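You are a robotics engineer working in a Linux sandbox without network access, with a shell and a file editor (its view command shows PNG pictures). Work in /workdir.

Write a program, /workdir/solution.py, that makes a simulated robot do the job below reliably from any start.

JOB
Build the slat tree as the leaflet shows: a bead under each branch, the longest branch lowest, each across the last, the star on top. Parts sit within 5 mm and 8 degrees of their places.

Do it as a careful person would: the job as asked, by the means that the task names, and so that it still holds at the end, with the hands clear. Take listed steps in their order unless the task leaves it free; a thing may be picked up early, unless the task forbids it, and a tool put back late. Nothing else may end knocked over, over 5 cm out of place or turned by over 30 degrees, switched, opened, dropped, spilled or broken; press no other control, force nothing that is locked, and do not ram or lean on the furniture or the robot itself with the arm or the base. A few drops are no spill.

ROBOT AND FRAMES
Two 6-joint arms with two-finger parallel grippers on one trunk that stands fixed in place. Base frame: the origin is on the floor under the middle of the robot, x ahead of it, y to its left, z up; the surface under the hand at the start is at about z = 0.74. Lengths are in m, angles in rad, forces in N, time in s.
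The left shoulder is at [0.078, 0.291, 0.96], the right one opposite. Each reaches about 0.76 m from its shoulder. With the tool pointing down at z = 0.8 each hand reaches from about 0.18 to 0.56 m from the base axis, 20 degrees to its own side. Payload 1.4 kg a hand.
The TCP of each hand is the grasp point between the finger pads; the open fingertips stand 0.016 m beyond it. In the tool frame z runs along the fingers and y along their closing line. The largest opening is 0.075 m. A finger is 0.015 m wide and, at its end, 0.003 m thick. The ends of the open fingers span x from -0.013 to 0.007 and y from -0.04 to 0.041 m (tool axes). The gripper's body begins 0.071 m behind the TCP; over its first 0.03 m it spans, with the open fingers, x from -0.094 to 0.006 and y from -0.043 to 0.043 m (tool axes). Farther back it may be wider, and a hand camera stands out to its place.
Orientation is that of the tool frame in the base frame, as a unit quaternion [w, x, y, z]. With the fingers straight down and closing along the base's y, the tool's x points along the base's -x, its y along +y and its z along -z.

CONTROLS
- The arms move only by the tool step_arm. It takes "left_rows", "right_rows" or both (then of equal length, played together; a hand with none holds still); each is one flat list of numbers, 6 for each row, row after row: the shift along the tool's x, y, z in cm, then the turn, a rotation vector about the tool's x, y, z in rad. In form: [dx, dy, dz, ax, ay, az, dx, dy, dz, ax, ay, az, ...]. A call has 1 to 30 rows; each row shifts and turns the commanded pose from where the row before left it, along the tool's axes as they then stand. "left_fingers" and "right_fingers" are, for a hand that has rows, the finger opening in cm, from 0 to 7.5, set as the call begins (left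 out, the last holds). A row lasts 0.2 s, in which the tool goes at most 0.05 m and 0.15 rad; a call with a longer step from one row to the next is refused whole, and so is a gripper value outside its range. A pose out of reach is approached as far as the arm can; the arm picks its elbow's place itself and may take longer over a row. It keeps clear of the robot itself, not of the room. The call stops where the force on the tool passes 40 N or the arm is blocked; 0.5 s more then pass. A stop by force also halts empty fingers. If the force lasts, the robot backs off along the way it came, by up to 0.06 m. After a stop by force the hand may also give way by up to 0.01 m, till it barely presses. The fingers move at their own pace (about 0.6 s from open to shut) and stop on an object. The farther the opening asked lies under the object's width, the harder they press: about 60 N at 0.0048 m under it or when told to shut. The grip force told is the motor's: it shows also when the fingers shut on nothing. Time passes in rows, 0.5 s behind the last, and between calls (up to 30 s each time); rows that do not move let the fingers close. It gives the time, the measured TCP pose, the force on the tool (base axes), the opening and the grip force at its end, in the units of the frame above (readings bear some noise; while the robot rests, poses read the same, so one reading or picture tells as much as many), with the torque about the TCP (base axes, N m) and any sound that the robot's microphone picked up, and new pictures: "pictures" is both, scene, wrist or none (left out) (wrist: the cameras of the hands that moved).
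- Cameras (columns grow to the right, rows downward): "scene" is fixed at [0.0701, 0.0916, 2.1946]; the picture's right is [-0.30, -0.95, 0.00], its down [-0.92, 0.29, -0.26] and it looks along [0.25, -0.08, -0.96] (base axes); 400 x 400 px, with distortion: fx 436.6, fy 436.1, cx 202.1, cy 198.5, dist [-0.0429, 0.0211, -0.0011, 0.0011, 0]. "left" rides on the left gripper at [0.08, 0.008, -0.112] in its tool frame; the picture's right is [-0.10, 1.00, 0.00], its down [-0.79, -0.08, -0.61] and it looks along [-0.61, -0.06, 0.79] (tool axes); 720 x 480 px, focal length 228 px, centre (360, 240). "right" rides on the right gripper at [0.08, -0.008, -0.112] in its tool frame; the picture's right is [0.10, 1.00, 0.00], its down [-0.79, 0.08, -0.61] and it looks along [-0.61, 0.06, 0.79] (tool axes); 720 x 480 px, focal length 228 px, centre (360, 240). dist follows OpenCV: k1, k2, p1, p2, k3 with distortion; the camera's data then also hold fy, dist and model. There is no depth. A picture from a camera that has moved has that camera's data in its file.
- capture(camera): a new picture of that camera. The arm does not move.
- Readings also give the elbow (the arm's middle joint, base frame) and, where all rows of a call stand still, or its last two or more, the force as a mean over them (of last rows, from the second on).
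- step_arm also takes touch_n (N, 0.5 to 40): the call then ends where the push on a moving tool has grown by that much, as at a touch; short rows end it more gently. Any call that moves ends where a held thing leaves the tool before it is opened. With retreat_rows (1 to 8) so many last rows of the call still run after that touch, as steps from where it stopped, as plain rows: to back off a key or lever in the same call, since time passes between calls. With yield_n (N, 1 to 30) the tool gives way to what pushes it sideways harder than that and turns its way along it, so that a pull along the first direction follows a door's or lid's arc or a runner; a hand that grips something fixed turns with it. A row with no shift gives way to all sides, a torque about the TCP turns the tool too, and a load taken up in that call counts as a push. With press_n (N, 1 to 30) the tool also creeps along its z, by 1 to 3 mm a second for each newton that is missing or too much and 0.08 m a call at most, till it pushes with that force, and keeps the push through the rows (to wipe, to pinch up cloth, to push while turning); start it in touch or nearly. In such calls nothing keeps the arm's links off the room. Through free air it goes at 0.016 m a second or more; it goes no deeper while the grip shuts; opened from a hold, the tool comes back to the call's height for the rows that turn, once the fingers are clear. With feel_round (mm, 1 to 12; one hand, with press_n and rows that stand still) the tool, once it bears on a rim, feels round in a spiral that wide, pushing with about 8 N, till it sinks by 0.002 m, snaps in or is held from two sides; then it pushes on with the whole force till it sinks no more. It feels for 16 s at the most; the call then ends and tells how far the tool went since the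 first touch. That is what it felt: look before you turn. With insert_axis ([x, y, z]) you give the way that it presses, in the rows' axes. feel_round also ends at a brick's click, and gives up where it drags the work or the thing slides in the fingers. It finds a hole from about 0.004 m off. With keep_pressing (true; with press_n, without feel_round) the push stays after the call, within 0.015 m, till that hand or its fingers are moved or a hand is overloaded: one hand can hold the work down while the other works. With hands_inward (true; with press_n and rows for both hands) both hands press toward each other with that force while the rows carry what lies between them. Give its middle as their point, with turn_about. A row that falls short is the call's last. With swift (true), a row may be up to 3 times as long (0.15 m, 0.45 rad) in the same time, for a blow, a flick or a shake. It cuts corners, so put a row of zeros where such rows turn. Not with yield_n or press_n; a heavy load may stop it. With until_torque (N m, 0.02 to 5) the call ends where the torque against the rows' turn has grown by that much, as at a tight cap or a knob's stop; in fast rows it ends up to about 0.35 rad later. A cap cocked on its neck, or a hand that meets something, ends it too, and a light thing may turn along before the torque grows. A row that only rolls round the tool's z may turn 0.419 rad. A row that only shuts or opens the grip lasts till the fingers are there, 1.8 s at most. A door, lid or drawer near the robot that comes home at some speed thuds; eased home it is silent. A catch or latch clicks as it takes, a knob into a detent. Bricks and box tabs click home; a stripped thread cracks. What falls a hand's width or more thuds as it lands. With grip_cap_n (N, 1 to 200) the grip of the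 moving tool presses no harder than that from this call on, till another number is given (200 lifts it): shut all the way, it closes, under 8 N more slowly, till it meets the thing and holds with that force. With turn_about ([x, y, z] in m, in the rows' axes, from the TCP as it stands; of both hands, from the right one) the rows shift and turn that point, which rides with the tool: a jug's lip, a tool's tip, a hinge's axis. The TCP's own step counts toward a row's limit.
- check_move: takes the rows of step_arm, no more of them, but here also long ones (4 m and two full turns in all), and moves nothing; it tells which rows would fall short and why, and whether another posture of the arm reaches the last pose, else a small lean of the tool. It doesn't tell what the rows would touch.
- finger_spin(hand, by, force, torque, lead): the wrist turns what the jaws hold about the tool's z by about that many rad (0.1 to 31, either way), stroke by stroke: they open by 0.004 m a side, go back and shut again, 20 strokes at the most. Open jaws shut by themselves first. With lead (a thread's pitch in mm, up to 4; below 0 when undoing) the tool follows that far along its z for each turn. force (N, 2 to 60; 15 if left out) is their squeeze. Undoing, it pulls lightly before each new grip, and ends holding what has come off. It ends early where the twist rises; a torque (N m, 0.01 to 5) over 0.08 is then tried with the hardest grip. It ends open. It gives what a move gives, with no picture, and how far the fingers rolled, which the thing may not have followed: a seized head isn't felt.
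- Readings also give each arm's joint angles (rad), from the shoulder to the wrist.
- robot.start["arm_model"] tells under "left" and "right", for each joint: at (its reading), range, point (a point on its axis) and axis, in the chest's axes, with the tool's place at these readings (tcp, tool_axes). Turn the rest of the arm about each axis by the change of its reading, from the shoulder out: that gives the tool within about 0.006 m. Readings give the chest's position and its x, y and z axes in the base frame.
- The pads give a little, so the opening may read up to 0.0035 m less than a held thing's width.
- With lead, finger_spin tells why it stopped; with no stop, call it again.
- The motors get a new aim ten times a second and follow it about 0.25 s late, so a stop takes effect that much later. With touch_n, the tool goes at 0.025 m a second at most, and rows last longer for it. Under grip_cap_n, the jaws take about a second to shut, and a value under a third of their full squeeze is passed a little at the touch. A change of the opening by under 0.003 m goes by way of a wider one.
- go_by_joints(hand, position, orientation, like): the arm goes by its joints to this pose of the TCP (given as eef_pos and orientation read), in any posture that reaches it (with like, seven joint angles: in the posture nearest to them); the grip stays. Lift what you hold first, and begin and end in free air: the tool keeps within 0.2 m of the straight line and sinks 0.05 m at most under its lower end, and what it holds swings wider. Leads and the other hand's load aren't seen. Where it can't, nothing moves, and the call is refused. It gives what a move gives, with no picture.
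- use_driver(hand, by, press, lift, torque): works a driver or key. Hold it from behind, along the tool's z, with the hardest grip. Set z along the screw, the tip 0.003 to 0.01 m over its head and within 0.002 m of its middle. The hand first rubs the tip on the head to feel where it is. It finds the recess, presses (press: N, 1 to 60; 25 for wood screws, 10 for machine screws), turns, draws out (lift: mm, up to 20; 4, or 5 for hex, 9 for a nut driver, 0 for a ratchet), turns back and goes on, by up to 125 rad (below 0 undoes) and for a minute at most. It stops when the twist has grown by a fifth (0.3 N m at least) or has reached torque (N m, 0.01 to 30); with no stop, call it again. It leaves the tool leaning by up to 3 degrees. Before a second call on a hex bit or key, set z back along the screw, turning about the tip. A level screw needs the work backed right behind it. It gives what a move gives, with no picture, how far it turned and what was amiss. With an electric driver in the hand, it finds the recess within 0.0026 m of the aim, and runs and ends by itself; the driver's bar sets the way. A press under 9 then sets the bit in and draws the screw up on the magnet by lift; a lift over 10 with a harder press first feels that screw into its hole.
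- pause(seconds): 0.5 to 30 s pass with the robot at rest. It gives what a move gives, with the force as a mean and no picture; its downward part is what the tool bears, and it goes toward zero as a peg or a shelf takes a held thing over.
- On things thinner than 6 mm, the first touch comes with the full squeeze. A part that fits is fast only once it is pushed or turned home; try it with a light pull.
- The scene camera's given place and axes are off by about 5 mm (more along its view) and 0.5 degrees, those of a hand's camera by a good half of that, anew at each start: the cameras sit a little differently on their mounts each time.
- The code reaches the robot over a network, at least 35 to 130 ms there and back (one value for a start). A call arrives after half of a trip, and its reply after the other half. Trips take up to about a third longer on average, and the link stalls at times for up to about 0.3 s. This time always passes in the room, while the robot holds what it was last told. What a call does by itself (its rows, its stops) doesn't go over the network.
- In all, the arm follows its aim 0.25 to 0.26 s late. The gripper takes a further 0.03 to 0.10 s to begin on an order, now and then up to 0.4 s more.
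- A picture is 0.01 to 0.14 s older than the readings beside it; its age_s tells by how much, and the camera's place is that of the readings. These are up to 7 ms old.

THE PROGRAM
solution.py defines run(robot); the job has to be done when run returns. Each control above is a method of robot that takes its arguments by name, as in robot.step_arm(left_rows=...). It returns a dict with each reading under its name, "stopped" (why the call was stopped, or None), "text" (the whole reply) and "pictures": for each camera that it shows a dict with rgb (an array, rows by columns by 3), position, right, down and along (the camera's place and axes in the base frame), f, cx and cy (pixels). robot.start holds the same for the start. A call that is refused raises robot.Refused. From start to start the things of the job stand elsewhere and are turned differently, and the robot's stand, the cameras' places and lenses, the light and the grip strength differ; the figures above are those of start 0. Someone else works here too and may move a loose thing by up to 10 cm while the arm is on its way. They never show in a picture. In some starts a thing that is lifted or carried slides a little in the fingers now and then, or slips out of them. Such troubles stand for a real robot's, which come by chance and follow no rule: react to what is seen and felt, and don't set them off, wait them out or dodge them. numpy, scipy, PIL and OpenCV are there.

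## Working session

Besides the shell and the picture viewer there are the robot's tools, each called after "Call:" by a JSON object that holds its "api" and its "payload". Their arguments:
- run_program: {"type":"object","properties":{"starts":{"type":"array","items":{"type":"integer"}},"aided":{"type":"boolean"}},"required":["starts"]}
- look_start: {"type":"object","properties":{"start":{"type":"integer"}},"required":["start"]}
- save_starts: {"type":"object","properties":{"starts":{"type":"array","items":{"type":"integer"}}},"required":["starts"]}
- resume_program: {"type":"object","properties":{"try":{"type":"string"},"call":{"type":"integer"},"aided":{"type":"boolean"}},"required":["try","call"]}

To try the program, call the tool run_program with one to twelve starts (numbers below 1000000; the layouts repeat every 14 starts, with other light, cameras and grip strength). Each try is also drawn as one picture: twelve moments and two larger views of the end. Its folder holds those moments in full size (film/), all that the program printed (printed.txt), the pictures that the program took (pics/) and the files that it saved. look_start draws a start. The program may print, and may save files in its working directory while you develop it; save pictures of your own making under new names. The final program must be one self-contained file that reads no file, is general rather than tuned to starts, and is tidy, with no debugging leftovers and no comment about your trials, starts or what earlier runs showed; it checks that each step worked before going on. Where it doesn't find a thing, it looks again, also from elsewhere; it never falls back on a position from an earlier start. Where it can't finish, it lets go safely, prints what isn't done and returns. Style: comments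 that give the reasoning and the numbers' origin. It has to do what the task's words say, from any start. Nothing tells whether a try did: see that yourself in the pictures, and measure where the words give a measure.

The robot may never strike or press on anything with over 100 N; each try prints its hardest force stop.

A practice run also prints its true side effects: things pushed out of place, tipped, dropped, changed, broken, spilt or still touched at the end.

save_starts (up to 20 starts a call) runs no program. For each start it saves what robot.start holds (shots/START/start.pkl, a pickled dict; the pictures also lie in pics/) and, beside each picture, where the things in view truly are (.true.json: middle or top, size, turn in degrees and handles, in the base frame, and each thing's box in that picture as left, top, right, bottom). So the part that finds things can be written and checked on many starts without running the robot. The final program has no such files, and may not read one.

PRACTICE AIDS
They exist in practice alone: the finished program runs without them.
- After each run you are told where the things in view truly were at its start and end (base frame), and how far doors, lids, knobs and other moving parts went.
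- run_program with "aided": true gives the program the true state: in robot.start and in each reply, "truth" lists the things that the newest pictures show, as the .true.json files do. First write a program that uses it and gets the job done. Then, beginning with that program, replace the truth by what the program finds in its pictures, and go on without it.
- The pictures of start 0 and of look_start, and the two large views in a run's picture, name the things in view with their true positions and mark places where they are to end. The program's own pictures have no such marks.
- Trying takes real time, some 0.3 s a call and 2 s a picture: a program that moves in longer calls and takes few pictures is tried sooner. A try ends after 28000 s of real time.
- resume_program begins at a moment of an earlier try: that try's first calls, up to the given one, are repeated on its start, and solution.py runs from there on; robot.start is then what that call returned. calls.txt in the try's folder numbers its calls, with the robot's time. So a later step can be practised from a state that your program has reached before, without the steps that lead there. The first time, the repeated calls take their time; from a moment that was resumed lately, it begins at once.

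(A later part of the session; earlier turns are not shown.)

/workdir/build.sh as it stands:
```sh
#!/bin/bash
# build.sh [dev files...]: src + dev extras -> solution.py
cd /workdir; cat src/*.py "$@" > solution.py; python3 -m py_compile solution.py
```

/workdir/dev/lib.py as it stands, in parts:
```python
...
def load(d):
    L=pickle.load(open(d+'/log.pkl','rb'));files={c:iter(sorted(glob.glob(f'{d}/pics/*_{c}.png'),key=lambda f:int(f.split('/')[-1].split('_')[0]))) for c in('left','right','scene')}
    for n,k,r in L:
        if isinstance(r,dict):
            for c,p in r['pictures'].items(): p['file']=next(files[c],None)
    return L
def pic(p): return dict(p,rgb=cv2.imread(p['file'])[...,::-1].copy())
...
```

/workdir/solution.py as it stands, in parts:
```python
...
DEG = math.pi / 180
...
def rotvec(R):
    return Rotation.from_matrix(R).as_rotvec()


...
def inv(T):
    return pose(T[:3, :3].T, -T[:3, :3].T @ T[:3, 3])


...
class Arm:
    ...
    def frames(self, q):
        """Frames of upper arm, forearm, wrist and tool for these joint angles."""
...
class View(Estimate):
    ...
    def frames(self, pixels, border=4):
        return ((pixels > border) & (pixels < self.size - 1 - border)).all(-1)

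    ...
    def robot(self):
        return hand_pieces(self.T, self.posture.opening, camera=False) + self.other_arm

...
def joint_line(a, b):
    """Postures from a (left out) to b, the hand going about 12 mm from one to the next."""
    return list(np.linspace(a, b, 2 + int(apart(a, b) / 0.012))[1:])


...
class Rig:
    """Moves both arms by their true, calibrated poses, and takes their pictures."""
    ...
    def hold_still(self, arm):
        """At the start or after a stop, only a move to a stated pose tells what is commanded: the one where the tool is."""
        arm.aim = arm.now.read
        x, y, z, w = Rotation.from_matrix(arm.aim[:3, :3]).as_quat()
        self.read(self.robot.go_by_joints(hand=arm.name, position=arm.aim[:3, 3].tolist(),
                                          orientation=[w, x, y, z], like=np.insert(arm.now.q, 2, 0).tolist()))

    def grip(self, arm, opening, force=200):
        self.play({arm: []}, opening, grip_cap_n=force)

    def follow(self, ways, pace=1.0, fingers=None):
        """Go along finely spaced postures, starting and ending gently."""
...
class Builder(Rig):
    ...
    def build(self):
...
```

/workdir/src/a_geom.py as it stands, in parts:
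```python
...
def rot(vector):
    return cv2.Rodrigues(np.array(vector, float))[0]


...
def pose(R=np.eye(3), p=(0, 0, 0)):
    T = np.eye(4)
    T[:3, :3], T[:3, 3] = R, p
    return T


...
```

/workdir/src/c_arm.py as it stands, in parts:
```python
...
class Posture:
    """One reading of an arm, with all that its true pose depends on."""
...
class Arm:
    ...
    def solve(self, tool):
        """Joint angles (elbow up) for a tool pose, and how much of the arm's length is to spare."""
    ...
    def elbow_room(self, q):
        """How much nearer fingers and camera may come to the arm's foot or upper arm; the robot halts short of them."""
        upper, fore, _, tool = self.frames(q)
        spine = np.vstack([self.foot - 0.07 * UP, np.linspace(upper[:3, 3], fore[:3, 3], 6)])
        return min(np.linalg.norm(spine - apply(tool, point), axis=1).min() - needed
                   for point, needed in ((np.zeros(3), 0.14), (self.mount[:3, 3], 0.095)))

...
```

```bash
cd /workdir; cat runs/011_start15/log.txt | head -30; cat dev/k6.py; cat > dev/k8.py <<'E'
from lib import *
L=pickle.load(open(sys.argv[1]+'/log.pkl','rb'))
st=L[0][2];arms={n:Arm(n,st) for n in('left','right')}
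a0,a1=int(sys.argv[2]),int(sys.argv[3])
for i,(n,k,r) in enumerate(L):
    if n=='go_by_joints':
        w,x,y,z=k['orientation'];arms[k['hand']].aim=pose(Rotation.from_quat([x,y,z,w]).as_matrix(),k['position'])
    for a in arms.values():
        rows=np.reshape(k.get(a.name+'_rows',[]),(-1,6))
        for row in rows:
            a.aim=a.aim@pose(rot(row[3:]),row[:3]/100)
            if a0<=i<=a1 and len(sys.argv)>4:print('    ',a.aim[:3,3],a.solve(a.aim)[0],round(a.solve(a.aim)[1],3),round(a.elbow_room(a.solve(a.aim)[0]),3))
        if a0<=i<=a1 and isinstance(r,dict) and (len(rows) or k.get('hand')==a.name):
            p=Posture(a,r);print(i,n,a.name,len(rows),'t',r['t'],'aim',a.aim[:3,3],'err',(p.read-a.aim)[:3,3]*1e3,'q',p.q,'lag',(a.solve(a.aim)[0]-p.q),'F',p.force,'w',p.opening,r['stopped'],r.get('heard'))
E
cd dev; python3 k8.py ../runs/011_start15 23 30 v
```

```text
[24 19s] take trunk right -15.0 1.3322
[26 19s] MISHAP an arm fell short of its way
[26 19s] take trunk right -15.0 1.3322
[28 19s] MISHAP an arm fell short of its way
[28 19s] take trunk right -15.0 1.3322
[30 19s] MISHAP an arm fell short of its way
[30 19s] take trunk right -15.0 1.3322
[32 19s] MISHAP an arm fell short of its way
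[32 19s] take trunk right -15.0 1.3322
[34 19s] MISHAP an arm fell short of its way
[34 19s] take trunk right -15.0 1.3322
[36 20s] MISHAP an arm fell short of its way
from lib import *
def calls(d):
    L=load(d);st=L[0][2];arms=[Arm(n,st) for n in('left','right')]
    for i,(n,k,r) in enumerate(L):
        if not isinstance(r,dict):continue
        for a in arms:
            rows=np.reshape(k.get(a.name+'_rows',[]),(-1,6));A=[a.solve(a.aim)[0]];q0=a.now.q
            for row in rows: a.aim=a.aim@pose(rot(row[3:]),row[:3]/100);A.append(a.solve(a.aim)[0])
            if n=='go_by_joints' and k['hand']==a.name:a.aim=a.now.read
            a.now=Posture(a,r)
            if len(rows):yield i,a,np.array(A),q0,a.now.q,rows,r
if __name__=='__main__':
  np.set_printoptions(precision=0,suppress=True,formatter={'float':lambda x:'%4.0f'%x})
  for i,a,A,q0,q,rows,r in calls('/workdir/runs/010_start14'):
    if 492<i<530 and a.name=='right' and rows.any():print(i,len(rows),'daim',(A[-1]-A[0])*1e3,'dq',(q-q0)*1e3,'lag',(A[-1]-q)*1e3,'F',a.now.force)
     [0.355 0.418 0.909] [-0.37   0.18   1.895  0.914  1.774  0.795] 0.167 0.128
     [0.353 0.411 0.91 ] [-0.356  0.172  1.9    0.921  1.762  0.752] 0.168 0.121
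     [0.349 0.402 0.912] [-0.333  0.159  1.908  0.932  1.75   0.688] 0.169 0.111
     [0.344 0.393 0.914] [-0.303  0.142  1.918  0.946  1.741  0.602] 0.171 0.099
     [0.338 0.384 0.917] [-0.274  0.125  1.928  0.96   1.732  0.517] 0.173 0.087
     [0.333 0.375 0.919] [-0.244  0.109  1.939  0.974  1.723  0.431] 0.175 0.077
     [0.327 0.367 0.921] [-0.214  0.092  1.949  0.988  1.713  0.346] 0.177 0.067
     [0.322 0.36  0.924] [-0.184  0.075  1.96   1.003  1.704  0.26 ] 0.179 0.06
     [0.317 0.353 0.926] [-0.154  0.058  1.97   1.017  1.695  0.174] 0.181 0.053
     [0.311 0.347 0.928] [-0.124  0.041  1.981  1.031  1.686  0.089] 0.183 0.049
     [0.306 0.341 0.93 ] [-0.094  0.024  1.991  1.045  1.677  0.003] 0.185 0.046
     [0.301 0.335 0.933] [-0.065  0.007  2.001  1.059  1.668 -0.082] 0.187 0.044
     [0.297 0.33  0.935] [-0.035 -0.009  2.012  1.074  1.659 -0.168] 0.19 0.044
     [0.292 0.325 0.936] [-0.005 -0.026  2.022  1.088  1.65  -0.254] 0.192 0.046
     [0.288 0.321 0.938] [ 0.025 -0.043  2.033  1.102  1.641 -0.34 ] 0.194 0.049
     [0.284 0.316 0.94 ] [ 0.055 -0.06   2.043  1.116  1.631 -0.425] 0.196 0.054
     [0.28  0.312 0.941] [ 0.085 -0.077  2.054  1.13   1.622 -0.511] 0.198 0.059
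     [0.277 0.307 0.943] [ 0.115 -0.094  2.064  1.145  1.613 -0.597] 0.2 0.058
     [0.273 0.303 0.944] [ 0.145 -0.111  2.075  1.159  1.604 -0.683] 0.202 0.054
     [0.27  0.298 0.945] [ 0.175 -0.128  2.085  1.173  1.595 -0.769] 0.204 0.051
     [0.267 0.294 0.946] [ 0.205 -0.145  2.096  1.187  1.586 -0.855] 0.207 0.048
     [0.264 0.289 0.947] [ 0.235 -0.162  2.106  1.202  1.577 -0.941] 0.209 0.045
     [0.261 0.285 0.948] [ 0.261 -0.176  2.115  1.214  1.569 -1.016] 0.211 0.042
     [0.259 0.282 0.948] [ 0.28  -0.187  2.122  1.223  1.563 -1.07 ] 0.212 0.04
     [0.258 0.28  0.948] [ 0.291 -0.193  2.126  1.228  1.559 -1.102] 0.213 0.04
     [0.257 0.279 0.948] [ 0.295 -0.195  2.127  1.23   1.558 -1.113] 0.213 0.039
23 step_arm left 26 t 42.4 aim [0.257 0.279 0.948] err [ 0.402  0.841 -0.572] q [ 0.295 -0.195  2.13   1.224  1.565 -1.1  ] lag [-0.    -0.    -0.003  0.006 -0.007 -0.013] F [ 1.6  0.1 -1.6] w 0.0751 None None
     [ 0.355 -0.416  0.908] [-0.363  0.184  1.895  0.913  1.778  0.798] 0.167 0.129
     [ 0.353 -0.409  0.909] [-0.349  0.176  1.9    0.92   1.766  0.755] 0.168 0.122
     [ 0.35  -0.401  0.911] [-0.326  0.163  1.908  0.931  1.754  0.69 ] 0.169 0.112
     [ 0.344 -0.391  0.913] [-0.297  0.146  1.918  0.945  1.745  0.605] 0.171 0.1
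     [ 0.339 -0.382  0.916] [-0.267  0.129  1.929  0.96   1.735  0.519] 0.173 0.089
     [ 0.333 -0.374  0.918] [-0.238  0.112  1.939  0.974  1.726  0.433] 0.175 0.078
     [ 0.328 -0.366  0.921] [-0.209  0.095  1.949  0.988  1.717  0.348] 0.177 0.069
     [ 0.322 -0.359  0.923] [-0.179  0.078  1.96   1.002  1.707  0.262] 0.179 0.061
     [ 0.317 -0.352  0.925] [-0.15   0.061  1.97   1.016  1.698  0.176] 0.181 0.054
     [ 0.311 -0.346  0.928] [-0.12   0.044  1.981  1.031  1.689  0.09 ] 0.183 0.05
     [ 0.306 -0.34   0.93 ] [-0.091  0.027  1.991  1.045  1.68   0.005] 0.185 0.047
     [ 0.301 -0.335  0.932] [-0.061  0.01   2.002  1.059  1.67  -0.081] 0.187 0.045
     [ 0.297 -0.33   0.934] [-0.032 -0.007  2.012  1.073  1.661 -0.167] 0.19 0.045
     [ 0.292 -0.325  0.936] [-0.002 -0.025  2.023  1.088  1.652 -0.253] 0.192 0.047
     [ 0.288 -0.32   0.938] [ 0.027 -0.042  2.033  1.102  1.642 -0.339] 0.194 0.05
     [ 0.284 -0.316  0.94 ] [ 0.057 -0.059  2.043  1.116  1.633 -0.425] 0.196 0.054
     [ 0.28  -0.311  0.941] [ 0.087 -0.076  2.054  1.13   1.624 -0.511] 0.198 0.06
     [ 0.277 -0.307  0.943] [ 0.116 -0.093  2.064  1.145  1.614 -0.597] 0.2 0.058
     [ 0.273 -0.302  0.944] [ 0.146 -0.11   2.075  1.159  1.605 -0.683] 0.202 0.054
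     [ 0.27  -0.298  0.945] [ 0.175 -0.127  2.085  1.173  1.596 -0.769] 0.204 0.051
     [ 0.267 -0.293  0.946] [ 0.205 -0.144  2.096  1.187  1.586 -0.855] 0.207 0.048
     [ 0.264 -0.289  0.947] [ 0.235 -0.161  2.106  1.202  1.577 -0.941] 0.209 0.045
     [ 0.261 -0.285  0.947] [ 0.261 -0.176  2.115  1.214  1.569 -1.017] 0.211 0.042
     [ 0.259 -0.282  0.948] [ 0.279 -0.187  2.122  1.223  1.563 -1.071] 0.212 0.04
     [ 0.258 -0.28   0.948] [ 0.29  -0.193  2.126  1.228  1.559 -1.103] 0.213 0.039
     [ 0.257 -0.279  0.948] [ 0.294 -0.196  2.127  1.23   1.558 -1.114] 0.213 0.039
23 step_arm right 26 t 42.4 aim [ 0.257 -0.279  0.948] err [ 2.301 -0.543 -0.671] q [ 0.289 -0.192  2.126  1.22   1.561 -1.102] lag [ 0.005 -0.004  0.001  0.011 -0.003 -0.012] F [3.6 1.  2.2] w 0.075 None None
     [0.257 0.279 0.948] [ 0.295 -0.195  2.127  1.23   1.558 -1.113] 0.213 0.039
24 step_arm left 1 t 43.3 aim [0.257 0.279 0.948] err [ 0.202  0.841 -0.472] q [ 0.295 -0.196  2.13   1.225  1.565 -1.103] lag [-0.001  0.001 -0.003  0.005 -0.007 -0.01 ] F [ 1.8  0.1 -2.2] w 0.0751 None None
     [ 0.257 -0.279  0.948] [ 0.294 -0.196  2.127  1.23   1.558 -1.114] 0.213 0.039
24 step_arm right 1 t 43.3 aim [ 0.257 -0.279  0.948] err [ 2.401 -0.443 -0.671] q [ 0.29  -0.191  2.126  1.22   1.561 -1.103] lag [ 0.004 -0.004  0.001  0.011 -0.003 -0.011] F [3.7 1.  1.2] w 0.075 None None
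     [ 0.262 -0.276  0.949] [ 0.292 -0.16   2.093  1.236  1.552 -1.066] 0.206 0.044
     [ 0.272 -0.271  0.952] [ 0.292 -0.106  2.036  1.246  1.549 -1.012] 0.194 0.054
     [ 0.286 -0.264  0.955] [ 0.294 -0.024  1.949  1.261  1.544 -0.931] 0.177 0.07
     [ 0.306 -0.253  0.957] [ 0.296  0.085  1.834  1.281  1.538 -0.824] 0.155 0.091
     [ 0.326 -0.242  0.955] [ 0.298  0.194  1.718  1.3    1.532 -0.717] 0.135 0.105
     [ 0.346 -0.23   0.951] [ 0.3    0.302  1.603  1.32   1.526 -0.609] 0.115 0.101
     [ 0.364 -0.219  0.943] [ 0.301  0.411  1.488  1.34   1.52  -0.502] 0.097 0.098
     [ 0.382 -0.207  0.933] [ 0.303  0.52   1.373  1.359  1.514 -0.395] 0.081 0.091
     [ 0.399 -0.195  0.921] [ 0.305  0.628  1.258  1.379  1.508 -0.288] 0.065 0.086
     [ 0.415 -0.184  0.906] [ 0.307  0.736  1.143  1.399  1.502 -0.181] 0.052 0.08
     [ 0.429 -0.173  0.889] [ 0.309  0.845  1.029  1.418  1.496 -0.074] 0.04 0.073
     [ 0.441 -0.162  0.869] [0.311 0.953 0.914 1.438 1.49  0.033] 0.029 0.067
     [ 0.451 -0.152  0.848] [0.313 1.061 0.8   1.457 1.484 0.14 ] 0.02 0.064
     [ 0.458 -0.144  0.829] [0.314 1.156 0.699 1.474 1.479 0.233] 0.014 0.063
     [ 0.462 -0.138  0.814] [0.316 1.223 0.628 1.487 1.475 0.3  ] 0.01 0.063
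     [ 0.464 -0.135  0.805] [0.316 1.263 0.585 1.494 1.473 0.34 ] 0.008 0.064
     [ 0.465 -0.134  0.802] [0.316 1.277 0.571 1.496 1.472 0.353] 0.007 0.064
25 step_arm right 17 t 66.0 aim [ 0.465 -0.134  0.802] err [22.651  4.791 -5.69 ] q [0.314 1.249 0.614 1.369 1.478 0.342] lag [ 0.002  0.028 -0.043  0.127 -0.006  0.011] F [-14.4  -4.7  -0.8] w 0.075 None None
26 go_by_joints right 0 t 66.9 aim [ 0.488 -0.129  0.797] err [-1.4 -0.9 -2.1] q [0.315 1.258 0.608 1.377 1.482 0.34 ] lag [-0.    -0.008  0.007 -0.008 -0.003  0.002] F [11.8  3.8 -2.9] w 0.075 None None
     [ 0.477 -0.13   0.797] [0.316 1.267 0.593 1.425 1.473 0.351] 0.008 0.076
     [ 0.468 -0.133  0.801] [0.316 1.274 0.576 1.479 1.472 0.352] 0.007 0.067
     [ 0.465 -0.134  0.802] [0.316 1.277 0.571 1.496 1.472 0.353] 0.007 0.064
27 step_arm right 3 t 68.1 aim [ 0.465 -0.134  0.802] err [29.751  7.491 -9.89 ] q [0.315 1.281 0.563 1.368 1.479 0.342] lag [ 0.001 -0.004  0.008  0.128 -0.007  0.011] F [-0.8 -1.5 -2.2] w 0.075 None None
28 go_by_joints right 0 t 68.9 aim [ 0.495 -0.127  0.792] err [ 5.2  1.  -1.1] q [0.314 1.285 0.555 1.352 1.48  0.342] lag [ 0.001 -0.004  0.008  0.017 -0.001  0.   ] F [-8.4 -2.   0.1] w 0.075 None None
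     [ 0.492 -0.126  0.793] [0.316 1.285 0.557 1.381 1.472 0.352] 0.006 0.083
     [ 0.483 -0.128  0.796] [0.316 1.278 0.567 1.417 1.472 0.352] 0.007 0.077
     [ 0.473 -0.132  0.801] [0.316 1.272 0.573 1.461 1.472 0.353] 0.007 0.07
     [ 0.466 -0.134  0.803] [0.316 1.27  0.577 1.488 1.472 0.353] 0.007 0.066
     [ 0.464 -0.134  0.804] [0.316 1.269 0.579 1.496 1.472 0.353] 0.007 0.064
29 step_arm right 5 t 70.5 aim [ 0.464 -0.134  0.804] err [26.34   6.684 -8.009] q [0.316 1.265 0.581 1.378 1.479 0.346] lag [ 0.001  0.004 -0.003  0.119 -0.007  0.007] F [ 0.2 -1.3 -2. ] w 0.075 None None
30 go_by_joints right 0 t 71.4 aim [ 0.491 -0.128  0.796] err [ 0.1 -0.7 -2.3] q [0.315 1.272 0.578 1.377 1.48  0.345] lag [ 0.001 -0.007  0.003  0.    -0.001  0.001] F [10.   4.2 -1.5] w 0.075 None None
```

View /workdir/runs/011_start21/film.png

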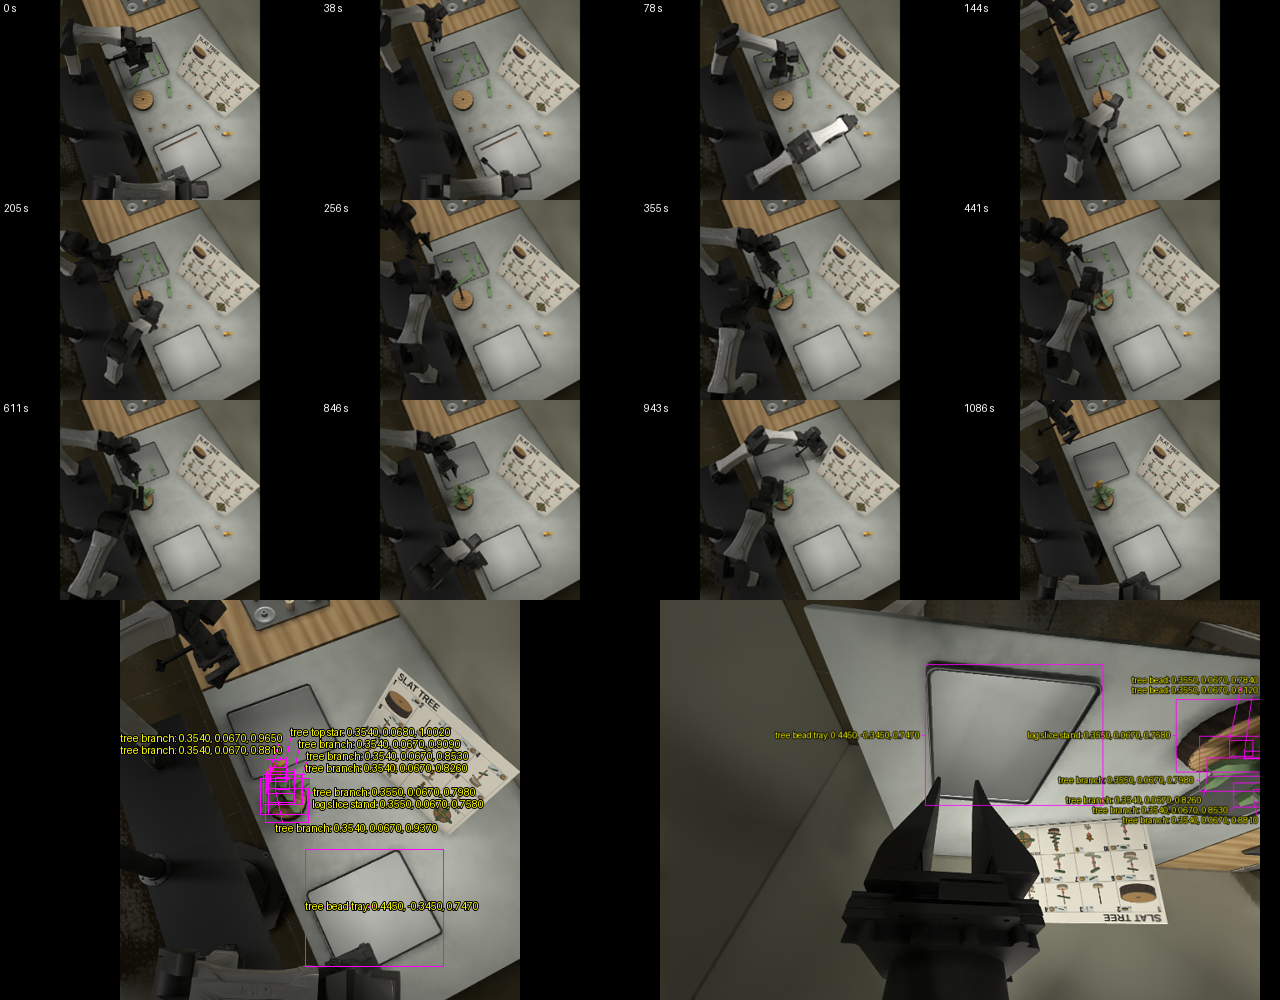

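```bash
cd /workdir/dev; cat > k9.py <<'E'
from lib import *
def calls(d):
    L=pickle.load(open(d+'/log.pkl','rb'));st=L[0][2];arms={n:Arm(n,st) for n in('left','right')}
    for i,(n,k,r) in enumerate(L):
        if not isinstance(r,dict):continue
        if n=='go_by_joints':
            w,x,y,z=k['orientation'];arms[k['hand']].aim=pose(Rotation.from_quat([x,y,z,w]).as_matrix(),k['position'])
        for a in arms.values():
            rows=np.reshape(k.get(a.name+'_rows',[]),(-1,6))
            for row in rows:a.aim=a.aim@pose(rot(row[3:]),row[:3]/100)
            if len(rows):yield i,a,a.solve(a.aim)[0],Posture(a,r),rows,r
if __name__=='__main__':
  ok=[]
  for d in sorted(glob.glob('../runs/01[01]_*')):
    for i,a,qa,p,rows,r in calls(d):
        if not rows.any():continue
        if abs(qa-p.q).max()>.035:print(d[8:],i,a.name,'q',p.q,'lag',qa-p.q,'w',p.opening,r['text'][:150].split('t:')[0])
        elif p.q[3]>1.3: ok.append(np.r_[p.q,a.side])
  print(a.limits);print(np.array(sorted(ok,key=lambda q:-q[3]))[:30])
E
python3 k9.py; python3 - <<'E'
import pickle
L=pickle.load(open('/workdir/runs/011_start15/log.pkl','rb'));print(L[25][2]['text'][:1500]);print(L[25][2].keys())
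E
```

```text
010_start14 497 right q [0.75  0.594 1.064 0.653 2.093 0.515] lag [-0.002 -0.027  0.037 -0.034  0.004 -0.018] w 0.0131 
010_start14 505 right q [0.739 0.599 1.112 0.612 2.076 0.532] lag [-0.002 -0.023  0.036 -0.029 -0.005 -0.01 ] w 0.0131 
010_start14 507 right q [0.743 0.678 0.84  0.824 2.081 0.53 ] lag [-0.001 -0.019  0.037 -0.006  0.008 -0.001] w 0.0131 
010_start14 518 right q [0.744 0.654 0.92  0.776 2.084 0.546] lag [-0.004 -0.026  0.05  -0.013 -0.01   0.005] w 0.0131 
010_start14 520 right q [0.742 0.641 0.969 0.73  2.082 0.517] lag [-0.005 -0.032  0.045 -0.035 -0.012 -0.019] w 0.0131 
010_start14 528 right q [0.737 0.738 0.724 0.898 2.079 0.506] lag [-0.001 -0.022  0.044 -0.007 -0.01   0.005] w 0.0131 
010_start14 531 right q [0.734 0.771 0.656 0.956 2.065 0.525] lag [-0.003 -0.023  0.039  0.002 -0.012  0.014] w 0.0131 
010_start14 533 right q [0.741 0.66  0.925 0.764 2.08  0.517] lag [-0.002 -0.038  0.059 -0.046  0.003 -0.016] w 0.0131 
010_start14 547 right q [0.739 0.635 1.023 0.638 2.082 0.513] lag [-0.004 -0.016  0.037  0.023 -0.019  0.002] w 0.0131 
010_start14 549 right q [0.731 0.855 0.493 1.035 2.065 0.511] lag [-0.003 -0.037  0.079 -0.023 -0.011 -0.008] w 0.0131 
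010_start14 552 right q [0.727 0.884 0.42  1.091 2.048 0.509] lag [-0.002 -0.054  0.109 -0.036 -0.011  0.   ] w 0.0131 
010_start14 554 right q [0.742 0.646 0.949 0.733 2.075 0.494] lag [-0.    -0.026  0.043 -0.031  0.009 -0.006] w 0.0131 
010_start14 560 right q [0.745 0.642 0.962 0.733 2.086 0.515] lag [-0.003 -0.03   0.043 -0.029 -0.012 -0.014] w 0.0131 
010_start14 564 right q [0.739 0.635 0.96  0.723 2.079 0.511] lag [-0.005 -0.019  0.036 -0.006 -0.013 -0.01 ] w 0.0131 
010_start14 575 right q [0.743 0.663 0.93  0.76  2.08  0.497] lag [-0.003 -0.033  0.043 -0.035  0.003 -0.012] w 0.0131 
010_start14 589 right q [0.752 0.627 1.047 0.609 2.116 0.514] lag [-0.002 -0.018  0.037  0.026 -0.016  0.014] w 0.0131 
010_start14 591 right q [0.732 0.781 0.644 0.947 2.071 0.533] lag [-0.004 -0.021  0.042 -0.008 -0.012  0.005] w 0.0131 
010_start14 594 right q [0.728 0.847 0.504 1.047 2.053 0.546] lag [-0.004 -0.039  0.074 -0.018 -0.013  0.003] w 0.0131 
010_start14 604 right q [0.743 0.643 0.95  0.73  2.084 0.51 ] lag [-0.002 -0.023  0.043 -0.019 -0.003 -0.01 ] w 0.0131 
010_start14 610 right q [0.739 0.634 1.03  0.623 2.092 0.511] lag [-0.001 -0.018  0.041  0.025 -0.019  0.001] w 0.0131 
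010_start14 612 right q [0.732 0.869 0.473 1.048 2.071 0.54 ] lag [-0.006 -0.027  0.054 -0.009 -0.016  0.011] w 0.0131 
010_start19 9 left q [ 0.069  0.66   0.982  1.44   1.491 -1.151] lag [-0.004  0.003 -0.003  0.039  0.006 -0.016] w 0.0749 
010_start19 35 right q [ 1.037  0.59   2.24  -1.126  2.725  0.03 ] lag [-0.005  0.014  0.001 -0.037 -0.005 -0.003] w 0.0093 
010_start19 37 right q [ 1.036  0.641  2.23  -1.16   2.717  0.037] lag [-0.005  0.01   0.002 -0.037 -0.015 -0.01 ] w 0.0093 
010_start19 56 right q [ 1.062  0.614  2.508 -1.32   2.934  0.189] lag [-0.007  0.006  0.002 -0.092  0.002 -0.009] w 0.0219 
010_start19 81 left q [-0.279 -0.669  2.462  1.153  1.456 -1.119] lag [ 0.574 -0.122  0.05   0.2    0.039 -0.328] w 0.0743 
010_start22 33 right q [ 0.965  0.663  2.102 -1.14   2.721  0.04 ] lag [ 0.003  0.005  0.008 -0.036  0.009  0.003] w 0.0087 
010_start22 642 right q [ 0.349  0.982  0.76   0.836  1.529 -0.006] lag [ 0.002 -0.022  0.035 -0.029 -0.002 -0.008] w 0.0745 
010_start22 689 left q [ 0.342  1.027  0.677  0.903  1.539 -0.01 ] lag [ 0.002  0.026 -0.043  0.032 -0.003 -0.009] w 0.0749 
010_start22 774 right q [ 0.349  0.998  0.732  0.857  1.529 -0.001] lag [ 0.002 -0.038  0.064 -0.05  -0.002 -0.014] w 0.0745 
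010_start22 818 right q [0.348 0.991 0.742 0.849 1.53  0.   ] lag [ 0.003 -0.031  0.053 -0.042 -0.003 -0.014] w 0.0745 
010_start22 870 left q [0.496 0.292 0.844 1.203 1.516 0.356] lag [ 0.005  0.014 -0.04   0.034 -0.003  0.018] w 0.0749 
010_start22 1067 right q [ 0.352  0.988  0.754  0.846  1.532 -0.001] lag [-0.001 -0.028  0.042 -0.039 -0.005 -0.014] w 0.0745 
010_start22 1111 right q [0.352 0.986 0.758 0.843 1.529 0.002] lag [-0.001 -0.026  0.038 -0.036 -0.002 -0.016] w 0.0745 
010_start22 1155 right q [0.355 0.986 0.758 0.838 1.531 0.002] lag [-0.004 -0.026  0.037 -0.031 -0.004 -0.017] w 0.0745 
010_start22 1199 right q [0.353 0.991 0.749 0.845 1.529 0.001] lag [-0.002 -0.031  0.046 -0.037 -0.002 -0.015] w 0.0745 
011_start15 25 right q [0.314 1.249 0.614 1.369 1.478 0.342] lag [ 0.002  0.028 -0.043  0.127 -0.006  0.011] w 0.075 
011_start15 27 right q [0.315 1.281 0.563 1.368 1.479 0.342] lag [ 0.001 -0.004  0.008  0.128 -0.007  0.011] w 0.075 
011_start15 29 right q [0.316 1.265 0.581 1.378 1.479 0.346] lag [ 0.001  0.004 -0.003  0.119 -0.007  0.007] w 0.075 
011_start15 31 right q [0.316 1.272 0.568 1.355 1.479 0.345] lag [ 0.001 -0.001  0.006  0.142 -0.007  0.004] w 0.075 
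011_start15 33 right q [0.316 1.269 0.581 1.367 1.48  0.345] lag [ 0.     0.    -0.003  0.13  -0.008  0.   ] w 0.075 
011_start15 35 right q [0.317 1.271 0.587 1.382 1.48  0.344] lag [-0.001 -0.002 -0.008  0.115 -0.008 -0.003] w 0.075 
011_start16 31 right q [-0.152 -0.605  2.543  1.148  1.125  1.468] lag [-0.034  0.006  0.019  0.012 -0.017  0.092] w 0.0748 
011_start16 35 left q [-0.05  -0.733  2.602  1.015  1.904 -1.732] lag [ 0.213 -0.058  0.033  0.061  0.103 -0.24 ] w 0.0749 
011_start16 62 left q [0.011 1.106 0.585 1.147 1.544 0.027] lag [ 0.003 -0.021  0.036 -0.016 -0.004 -0.009] w 0.0749 
011_start16 209 left q [ 0.601  0.62   0.945  1.031  0.932 -0.773] lag [ 0.002 -0.012  0.036 -0.019  0.009  0.001] w 0.0228 
011_start16 215 left q [ 0.594  0.627  0.943  1.042  0.932 -0.784] lag [ 0.004 -0.024  0.045 -0.036  0.002 -0.006] w 0.0228 
011_start16 219 left q [ 0.596  0.594  1.059  0.922  0.912 -0.78 ] lag [ 0.003 -0.013  0.041 -0.011  0.025  0.005] w 0.0228 
011_start16 221 left q [ 0.614  0.743  0.669  1.221  0.948 -0.768] lag [ 0.003 -0.014  0.042 -0.013  0.009  0.008] w 0.0228 
011_start16 224 left q [ 0.611  0.763  0.621  1.244  0.947 -0.772] lag [ 0.002 -0.041  0.094 -0.051  0.006 -0.005] w 0.0228 
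011_start16 226 left q [ 0.616  0.666  0.861  1.094  0.962 -0.784] lag [ 0.003 -0.025  0.046 -0.04   0.012 -0.007] w 0.0228 
011_start16 228 left q [ 0.621  0.667  0.858  1.093  0.964 -0.771] lag [ 0.002 -0.021  0.041 -0.031  0.007  0.008] w 0.0228 
011_start16 230 left q [ 0.624  0.653  0.885  1.078  0.972 -0.77 ] lag [ 0.003 -0.02   0.037 -0.036  0.008 -0.003] w 0.0228 
011_start16 264 right q [ 1.151  0.937  1.297  0.457  0.952 -0.281] lag [ 0.012  0.063 -0.04  -0.013 -0.103 -0.089] w 0.039 
011_start16 266 right q [ 1.152  0.941  1.295  0.45   0.946 -0.283] lag [ 0.011  0.059 -0.039 -0.006 -0.098 -0.087] w 0.039 
011_start16 268 right q [ 1.152  0.941  1.294  0.453  0.946 -0.283] lag [ 0.01   0.059 -0.038 -0.006 -0.097 -0.087] w 0.039 
011_start16 270 right q [ 1.152  0.94   1.295  0.453  0.945 -0.284] lag [ 0.011  0.06  -0.039  0.001 -0.097 -0.086] w 0.039 
011_start16 272 right q [ 1.152  0.94   1.298  0.453  0.947 -0.283] lag [ 0.01   0.061 -0.042  0.003 -0.099 -0.087] w 0.039 
011_start19 11 left q [ 0.067  0.662  0.976  1.44   1.49  -1.15 ] lag [-0.002  0.002  0.002  0.04   0.007 -0.017] w 0.0752 
011_start19 61 right q [ 1.112  0.633  2.514 -1.265  2.979  0.239] lag [ 0.001 -0.005 -0.004 -0.177  0.012  0.023] w 0.022 
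011_start19 210 left q [-0.042  1.395  0.488  0.738  0.691 -1.063] lag [ 0.011  0.061 -0.063  0.058  0.143  0.046] w 0.0459 
011_start19 215 left q [-0.066  1.413  0.504  0.789  0.764 -1.071] lag [-0.     0.008 -0.019  0.035  0.061 -0.011] w 0.0458 
011_start19 220 left q [-0.085  1.406  0.504  0.847  0.698 -1.155] lag [ 0.004  0.068 -0.125  0.051  0.114  0.03 ] w 0.0382 
011_start21 430 left q [0.062 0.988 0.751 0.844 1.599 0.05 ] lag [ 0.001  0.015 -0.047  0.037  0.003  0.014] w 0.0 
011_start24 11 left q [ 0.064  0.664  0.975  1.443  1.488 -1.156] lag [ 0.001 -0.001  0.006  0.035  0.009 -0.011] w 0.0746 
011_start24 263 left q [ 0.364  0.336  1.457  0.868  0.741 -1.082] lag [-0.001  0.007 -0.     0.024  0.04   0.004] w 0.0228 
011_start24 395 left q [ 0.376  0.361  1.454  0.838  0.712 -1.064] lag [-0.     0.012 -0.005  0.033  0.053 -0.004] w 0.023 
011_start24 406 left q [ 0.384  0.371  1.424  0.866  0.739 -1.055] lag [-0.001  0.007  0.001  0.02   0.036 -0.004] w 0.023 
011_start25 127 left q [0.958 0.48  1.343 0.236 1.506 0.083] lag [ 0.012 -0.015  0.032 -0.036 -0.004  0.008] w 0.0236 
011_start25 131 left q [0.963 0.481 1.329 0.229 1.509 0.086] lag [ 0.014 -0.012  0.036 -0.015  0.015  0.004] w 0.0236 
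[[-2.583  3.019]
 [-1.536  2.059]
 [ 0.035  3.054]
 [-1.536  1.536]
 [ 0.035  3.107]
 [-2.059  2.059]]
[[ 0.605  0.089  1.479  1.494  1.292  1.424  1.   ]
 [ 0.337  1.273  0.6    1.489  2.265  1.881  1.   ]
 [ 0.604  0.084  1.482  1.487  1.294  1.429  1.   ]
 [ 0.604  0.093  1.488  1.485  1.293  1.429  1.   ]
 [ 0.339  1.276  0.593  1.483  2.272  1.881  1.   ]
 [ 0.606  0.086  1.489  1.483  1.296  1.432  1.   ]
 [ 0.063  0.662  0.975  1.48   1.488 -1.163  1.   ]
 [ 0.598  0.092  1.486  1.48   1.291  1.425  1.   ]
 [ 0.063  0.665  0.97   1.478  1.49  -1.158 -1.   ]
 [ 0.064  0.665  0.97   1.478  1.488 -1.156 -1.   ]
 [ 0.063  0.663  0.972  1.478  1.492 -1.159 -1.   ]
 [ 0.6    0.088  1.494  1.477  1.292  1.428  1.   ]
 [ 0.065  0.662  0.974  1.477  1.488 -1.157 -1.   ]
 [ 0.605  0.089  1.488  1.476  1.294  1.428  1.   ]
 [ 0.603  0.084  1.498  1.476  1.297  1.431  1.   ]
 [ 0.063  0.66   0.978  1.473  1.486 -1.157  1.   ]
 [ 0.066  0.66   0.983  1.472  1.489 -1.153  1.   ]
 [ 0.063  0.655  0.987  1.471  1.488 -1.155  1.   ]
 [ 0.064  0.663  0.975  1.47   1.487 -1.154 -1.   ]
 [ 0.063  0.659  0.98   1.469  1.487 -1.159  1.   ]
 [ 0.061  0.658  0.986  1.469  1.488 -1.157  1.   ]
 [ 0.065  0.655  0.991  1.468  1.49  -1.155 -1.   ]
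 [ 0.062  0.657  0.993  1.467  1.491 -1.159 -1.   ]
 [ 0.063  0.656  0.988  1.467  1.489 -1.155 -1.   ]
 [ 0.065  0.655  0.986  1.466  1.489 -1.155  1.   ]
 [ 0.065  0.657  0.989  1.466  1.492 -1.153 -1.   ]
 [ 0.303  1.287  0.488  1.458  1.571  0.273 -1.   ]
 [ 1.038 -0.67   1.854  1.457  2.015  0.657  1.   ]
 [ 0.065  0.658  0.981  1.457  1.489 -1.155 -1.   ]
 [ 0.299  1.227  0.593  1.424  1.572  0.263 -1.   ]]
t: 66.0
left_eef_pos: [0.2576, 0.2797, 0.9484]
left_orientation: [-0.007, 0.643, 0.765, -0.006]
left_contact_force: [1.0, -0.7, -1.1]
left_moment: [0.03, -0.05, 0.07]
left_gripper_width: 0.0751
left_grip_force: 0.0
left_joint angles: [0.297, -0.195, 0.0, 2.128, 1.227, 1.566, -1.103]
left_elbow: [0.0303, 0.3093, 1.218]
right_eef_pos: [0.4876, -0.1293, 0.7966]
right_orientation: [-0.058, 0.016, 0.998, 0.029]
right_contact_force: [-14.4, -4.7, -0.8]
right_moment: [0.19, -0.86, 0.08]
right_gripper_width: 0.075
right_grip_force: 0.0
right_joint angles: [0.314, 1.253, 0.0, 0.606, 1.374, 1.48, 0.342]
right_elbow: [0.3166, -0.2147, 1.0414]
right joints allow a turn about the tool's z of: [1.745, -2.443]
chest position: [0.0, 0.0001, 0.9599]
chest axes: [[1.0, 0.0, 0.0], [0.0, 1.0, 0.0], [0.0, 0.0, 1.0]]
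dict_keys(['stopped', 'text', 't', 'left_eef_pos', 'left_orientation', 'left_contact_force', 'left_moment', 'left_gripper_width', 'left_grip_force', 'left_joint angles', 'left_elbow', 'right_eef_pos', 'right_orientation', 'right_contact_force', 'right_moment', 'right_gripper_width', 'right_grip_force', 'right_joint angles', 'right_elbow', "right joints allow a turn about the tool's z of", 'chest position', 'chest axes', 'truth', 'pictures'])
```

```bash
cd /workdir; cat > dev/c1.py <<'E'

def run(robot):
    np.set_printoptions(precision=3,suppress=True,linewidth=190)
    rig=Rig(robot);arm=rig.arms[1];rig.hold_still(arm)
    def chk(*qs):
        rows=[];A=arm.aim
        for q in qs:
            B=arm.frames(np.array(q))[-1];s=inv(A)@B;A=B;rows+=np.r_[100*s[:3,3],rotvec(s[:3,:3])].tolist()
        r=robot.check_move(right_rows=rows);return r
    q=np.array([0.316,1.277,0.571,1.2,1.472,0.353])
    rig.follow({arm:joint_line(arm.now.q,q)})
    for w in(.075,.03):
        rig.grip(arm,w)
        r=chk(*[q+[0,0,0,d,0,0] for d in np.arange(.03,.34,.03)]);print(w,{k:v for k,v in r.items() if k!='truth'})
E
./build.sh dev/c1.py; sed -i 's/^ *LOG(.*$//; s/^ *SHOW(.*$//' solution.py; python3 -m py_compile solution.py
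```

```text
(no output)
```

Call:
{"api": "resume_program", "payload": {"try": "011_start15", "call": 24, "aided": true}}

```text
start 15: the program ran to its end; ended at 51 s after 6 calls; force stops 0; side effects: none; picture: runs/012_start15/film.png
truly, at the start (base frame, m): log slice stand middle [0.4, 0.018, 0.758], turned -128.0 degrees; square tree trunk middle [0.463, -0.141, 0.749], turned -90.0 degrees; tree bead middle [0.274, -0.287, 0.748], turned -49.0 degrees; tree branch middle [0.433, 0.183, 0.746], turned -179.0 degrees; tree bead middle [0.329, -0.307, 0.752], turned -122.0 degrees; tree branch middle [0.708, 0.383, 0.746], turned -63.0 degrees; tree bead middle [0.545, -0.319, 0.752], turned -92.0 degrees; tree branch middle [0.333, 0.335, 0.75], turned -90.0 degrees; tree bead middle [0.264, -0.034, 0.748], turned -53.0 degrees; tree branch middle [0.542, 0.351, 0.75], turned -80.0 degrees; tree bead middle [0.559, -0.194, 0.752], turned -110.0 degrees; tree branch middle [0.598, 0.17, 0.746], turned 71.0 degrees; tree bead middle [0.383, -0.187, 0.752], turned 39.0 degrees; tree branch middle [0.456, 0.31, 0.75], turned 123.0 degrees; tree bead middle [0.408, -0.267, 0.752], turned 58.0 degrees; tree branch middle [0.558, 0.057, 0.746], turned -56.0 degrees
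truly, at the end (base frame, m): log slice stand middle [0.4, 0.018, 0.758], turned -128.0 degrees; square tree trunk middle [0.463, -0.141, 0.749], turned -90.0 degrees; tree bead middle [0.274, -0.287, 0.748], turned -49.0 degrees; tree branch middle [0.433, 0.183, 0.746], turned -179.0 degrees; tree branch middle [0.708, 0.383, 0.746], turned -63.0 degrees; tree bead middle [0.545, -0.319, 0.752], turned -92.0 degrees; tree branch middle [0.333, 0.335, 0.75], turned -90.0 degrees; tree bead middle [0.264, -0.034, 0.748], turned -53.0 degrees; tree branch middle [0.542, 0.351, 0.75], turned -80.0 degrees; tree bead middle [0.559, -0.194, 0.752], turned -110.0 degrees; tree branch middle [0.598, 0.17, 0.746], turned 71.0 degrees; tree branch middle [0.456, 0.31, 0.75], turned 123.0 degrees; tree branch middle [0.558, 0.057, 0.746], turned -56.0 degrees; tree top star middle [0.605, -0.024, 0.771], turned -141.0 degrees; tree bead tray middle [0.463, -0.236, 0.747], turned -90.0 degrees; slat tree leaflet middle [0.769, -0.008, 0.873], turned -93.0 degrees
0.075 {'stopped': None, 'text': 'every row is in reach', 'every row is in reach': '', 'pictures': {}}
0.03 {'stopped': None, 'text': 'every row is in reach', 'every row is in reach': '', 'pictures': {}}
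```

```bash
cd /workdir; cat > dev/c1.py <<'E'

def run(robot):
    np.set_printoptions(precision=3,suppress=True,linewidth=190)
    rig=Rig(robot);arm=rig.arms[1];rig.hold_still(arm)
    for q in ([0.316,1.1,0.571,1.2,1.472,0.353],[0.316,.5,1.2,1.2,1.472,0.353],[0.316,.5,1.2,1.2,1.472,1.5]):
        q=np.array(q)
        rig.follow({arm:joint_line(arm.now.q,q)})
        for d in (.1,.2,.25,.3):
            with suppress(Mishap):rig.follow({arm:joint_line(arm.now.q,q+[0,0,0,d,0,0])})
            print(round(1.2+d,2),arm.now.q,arm.now.force)
E
./build.sh dev/c1.py; sed -i 's/^ *LOG(.*$//; s/^ *SHOW(.*$//' solution.py; python3 -m py_compile solution.py
cat > dev/rp.py <<'E'
"""Replay: run the current source against a recorded run's replies (no robot); stops where the calls differ."""
from lib import *
import lib
class Stop(BaseException):pass
class Replay:
    class Refused(Exception):pass
    def __init__(s,d,upto):
        s.L=load(d);s.i=0;s.upto=upto;s.start=s.get(0)
    def get(s,i):
        r=s.L[i][2]
        if isinstance(r,str):raise s.Refused(r)
        s.last=dict(r,pictures={c:pic(p) for c,p in r['pictures'].items()});return s.last
    def __getattr__(s,n):
        def f(**k):
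            s.i+=1
            if s.i>s.upto or s.i>=len(s.L):raise Stop
            n0,k0,_=s.L[s.i]
            if n0!=n or set(k)!=set(k0) or any(np.shape(k[a])!=np.shape(k0[a]) or (not isinstance(k[a],str) and not np.allclose(k[a],k0[a],atol=.05)) for a in k):print('DIFFERS at',s.i);raise Stop
            return s.get(s.i)
        return f
def replay(d,upto,log=False):
    R=Replay('/workdir/runs/'+d,upto);B=Builder(R);lib.SHOW=lambda *a:0;lib.LOG=(lambda *a:print(R.i,*a)) if log else lambda *a:0
    try:B.build()
    except Stop:pass
    return B
if __name__=='__main__':
    B=replay(sys.argv[1],int(sys.argv[2]))
    for a in B.arms:print(a.name,a.errors['zero']/DEG,a.errors['sag']/DEG,a.errors['foot'])
E
cd dev; python3 rp.py 011_start15 24;python3 rp.py 011_start19 24
```

```text
left [0.247 0.331 0.063 2.011 0.579 0.799] [0.    0.044 0.065 0.26  0.054 0.   ] [-0.004 -0.017  0.    -0.003  0.    -0.002]
right [ 0.226  0.677 -0.139  3.329  0.107 -2.214] [0.    0.031 0.086 0.279 0.039 0.   ] [-0.002 -0.019  0.     0.002  0.    -0.002]
left [-0.321  0.379  0.244  4.284 -0.136 -1.209] [0.    0.039 0.074 0.308 0.058 0.   ] [-0.008 -0.021  0.     0.019  0.    -0.004]
right [-0.067  0.265 -0.06  -5.256 -0.873  1.778] [0.    0.043 0.058 0.225 0.053 0.   ] [-0.009 -0.021  0.    -0.021  0.    -0.   ]
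```

Call:
{"api": "resume_program", "payload": {"try": "011_start15", "call": 24, "aided": true}}

```text
start 15: the program ran to its end; ended at 68 s after 17 calls; force stops 0; side effects: none; picture: runs/013_start15/film.png
truly, at the start (base frame, m): log slice stand middle [0.4, 0.018, 0.758], turned -128.0 degrees; square tree trunk middle [0.463, -0.141, 0.749], turned -90.0 degrees; tree bead middle [0.274, -0.287, 0.748], turned -49.0 degrees; tree branch middle [0.433, 0.183, 0.746], turned -179.0 degrees; tree bead middle [0.329, -0.307, 0.752], turned -122.0 degrees; tree branch middle [0.708, 0.383, 0.746], turned -63.0 degrees; tree bead middle [0.545, -0.319, 0.752], turned -92.0 degrees; tree branch middle [0.333, 0.335, 0.75], turned -90.0 degrees; tree bead middle [0.264, -0.034, 0.748], turned -53.0 degrees; tree branch middle [0.542, 0.351, 0.75], turned -80.0 degrees; tree bead middle [0.559, -0.194, 0.752], turned -110.0 degrees; tree branch middle [0.598, 0.17, 0.746], turned 71.0 degrees; tree bead middle [0.383, -0.187, 0.752], turned 39.0 degrees; tree branch middle [0.456, 0.31, 0.75], turned 123.0 degrees; tree bead middle [0.408, -0.267, 0.752], turned 58.0 degrees; tree branch middle [0.558, 0.057, 0.746], turned -56.0 degrees
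truly, at the end (base frame, m): log slice stand middle [0.4, 0.018, 0.758], turned -128.0 degrees; square tree trunk middle [0.463, -0.141, 0.749], turned -90.0 degrees; tree bead middle [0.274, -0.287, 0.748], turned -49.0 degrees; tree branch middle [0.433, 0.183, 0.746], turned -179.0 degrees; tree bead middle [0.329, -0.307, 0.752], turned -122.0 degrees; tree branch middle [0.708, 0.383, 0.746], turned -63.0 degrees; tree bead middle [0.545, -0.319, 0.752], turned -92.0 degrees; tree branch middle [0.333, 0.335, 0.75], turned -90.0 degrees; tree bead middle [0.264, -0.034, 0.748], turned -53.0 degrees; tree branch middle [0.542, 0.351, 0.75], turned -80.0 degrees; tree bead middle [0.559, -0.194, 0.752], turned -110.0 degrees; tree branch middle [0.598, 0.17, 0.746], turned 71.0 degrees; tree bead middle [0.383, -0.187, 0.752], turned 39.0 degrees; tree branch middle [0.456, 0.31, 0.75], turned 123.0 degrees; tree bead middle [0.408, -0.267, 0.752], turned 58.0 degrees; tree branch middle [0.558, 0.057, 0.746], turned -56.0 degrees
1.3 [0.316 1.095 0.58  1.294 1.47  0.355] [2.3 0.5 0.9]
1.4 [0.319 1.107 0.565 1.38  1.471 0.355] [ 0.6 -0.8 -1.8]
1.45 [0.316 1.1   0.58  1.383 1.469 0.354] [ 6.8  2.7 -2.1]
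1.5 [0.316 1.113 0.548 1.371 1.471 0.354] [10.2  2.9  0.4]
1.3 [0.317 0.502 1.202 1.303 1.471 0.354] [4.9 1.4 0.7]
1.4 [0.314 0.504 1.195 1.406 1.471 0.354] [-2.8 -0.7 -2.6]
1.45 [0.315 0.502 1.201 1.455 1.47  0.352] [7.9 2.9 1.2]
1.5 [0.316 0.499 1.207 1.491 1.473 0.354] [ 0.1  1.1 -2.5]
1.3 [0.317 0.499 1.201 1.304 1.474 1.505] [5.4 1.3 2.1]
1.4 [0.317 0.501 1.199 1.407 1.473 1.505] [-8.  -1.9 -3.6]
1.45 [0.316 0.498 1.211 1.448 1.472 1.502] [6.1 3.1 1.5]
1.5 [0.315 0.5   1.2   1.492 1.471 1.498] [ 1.6  1.1 -0.3]
```

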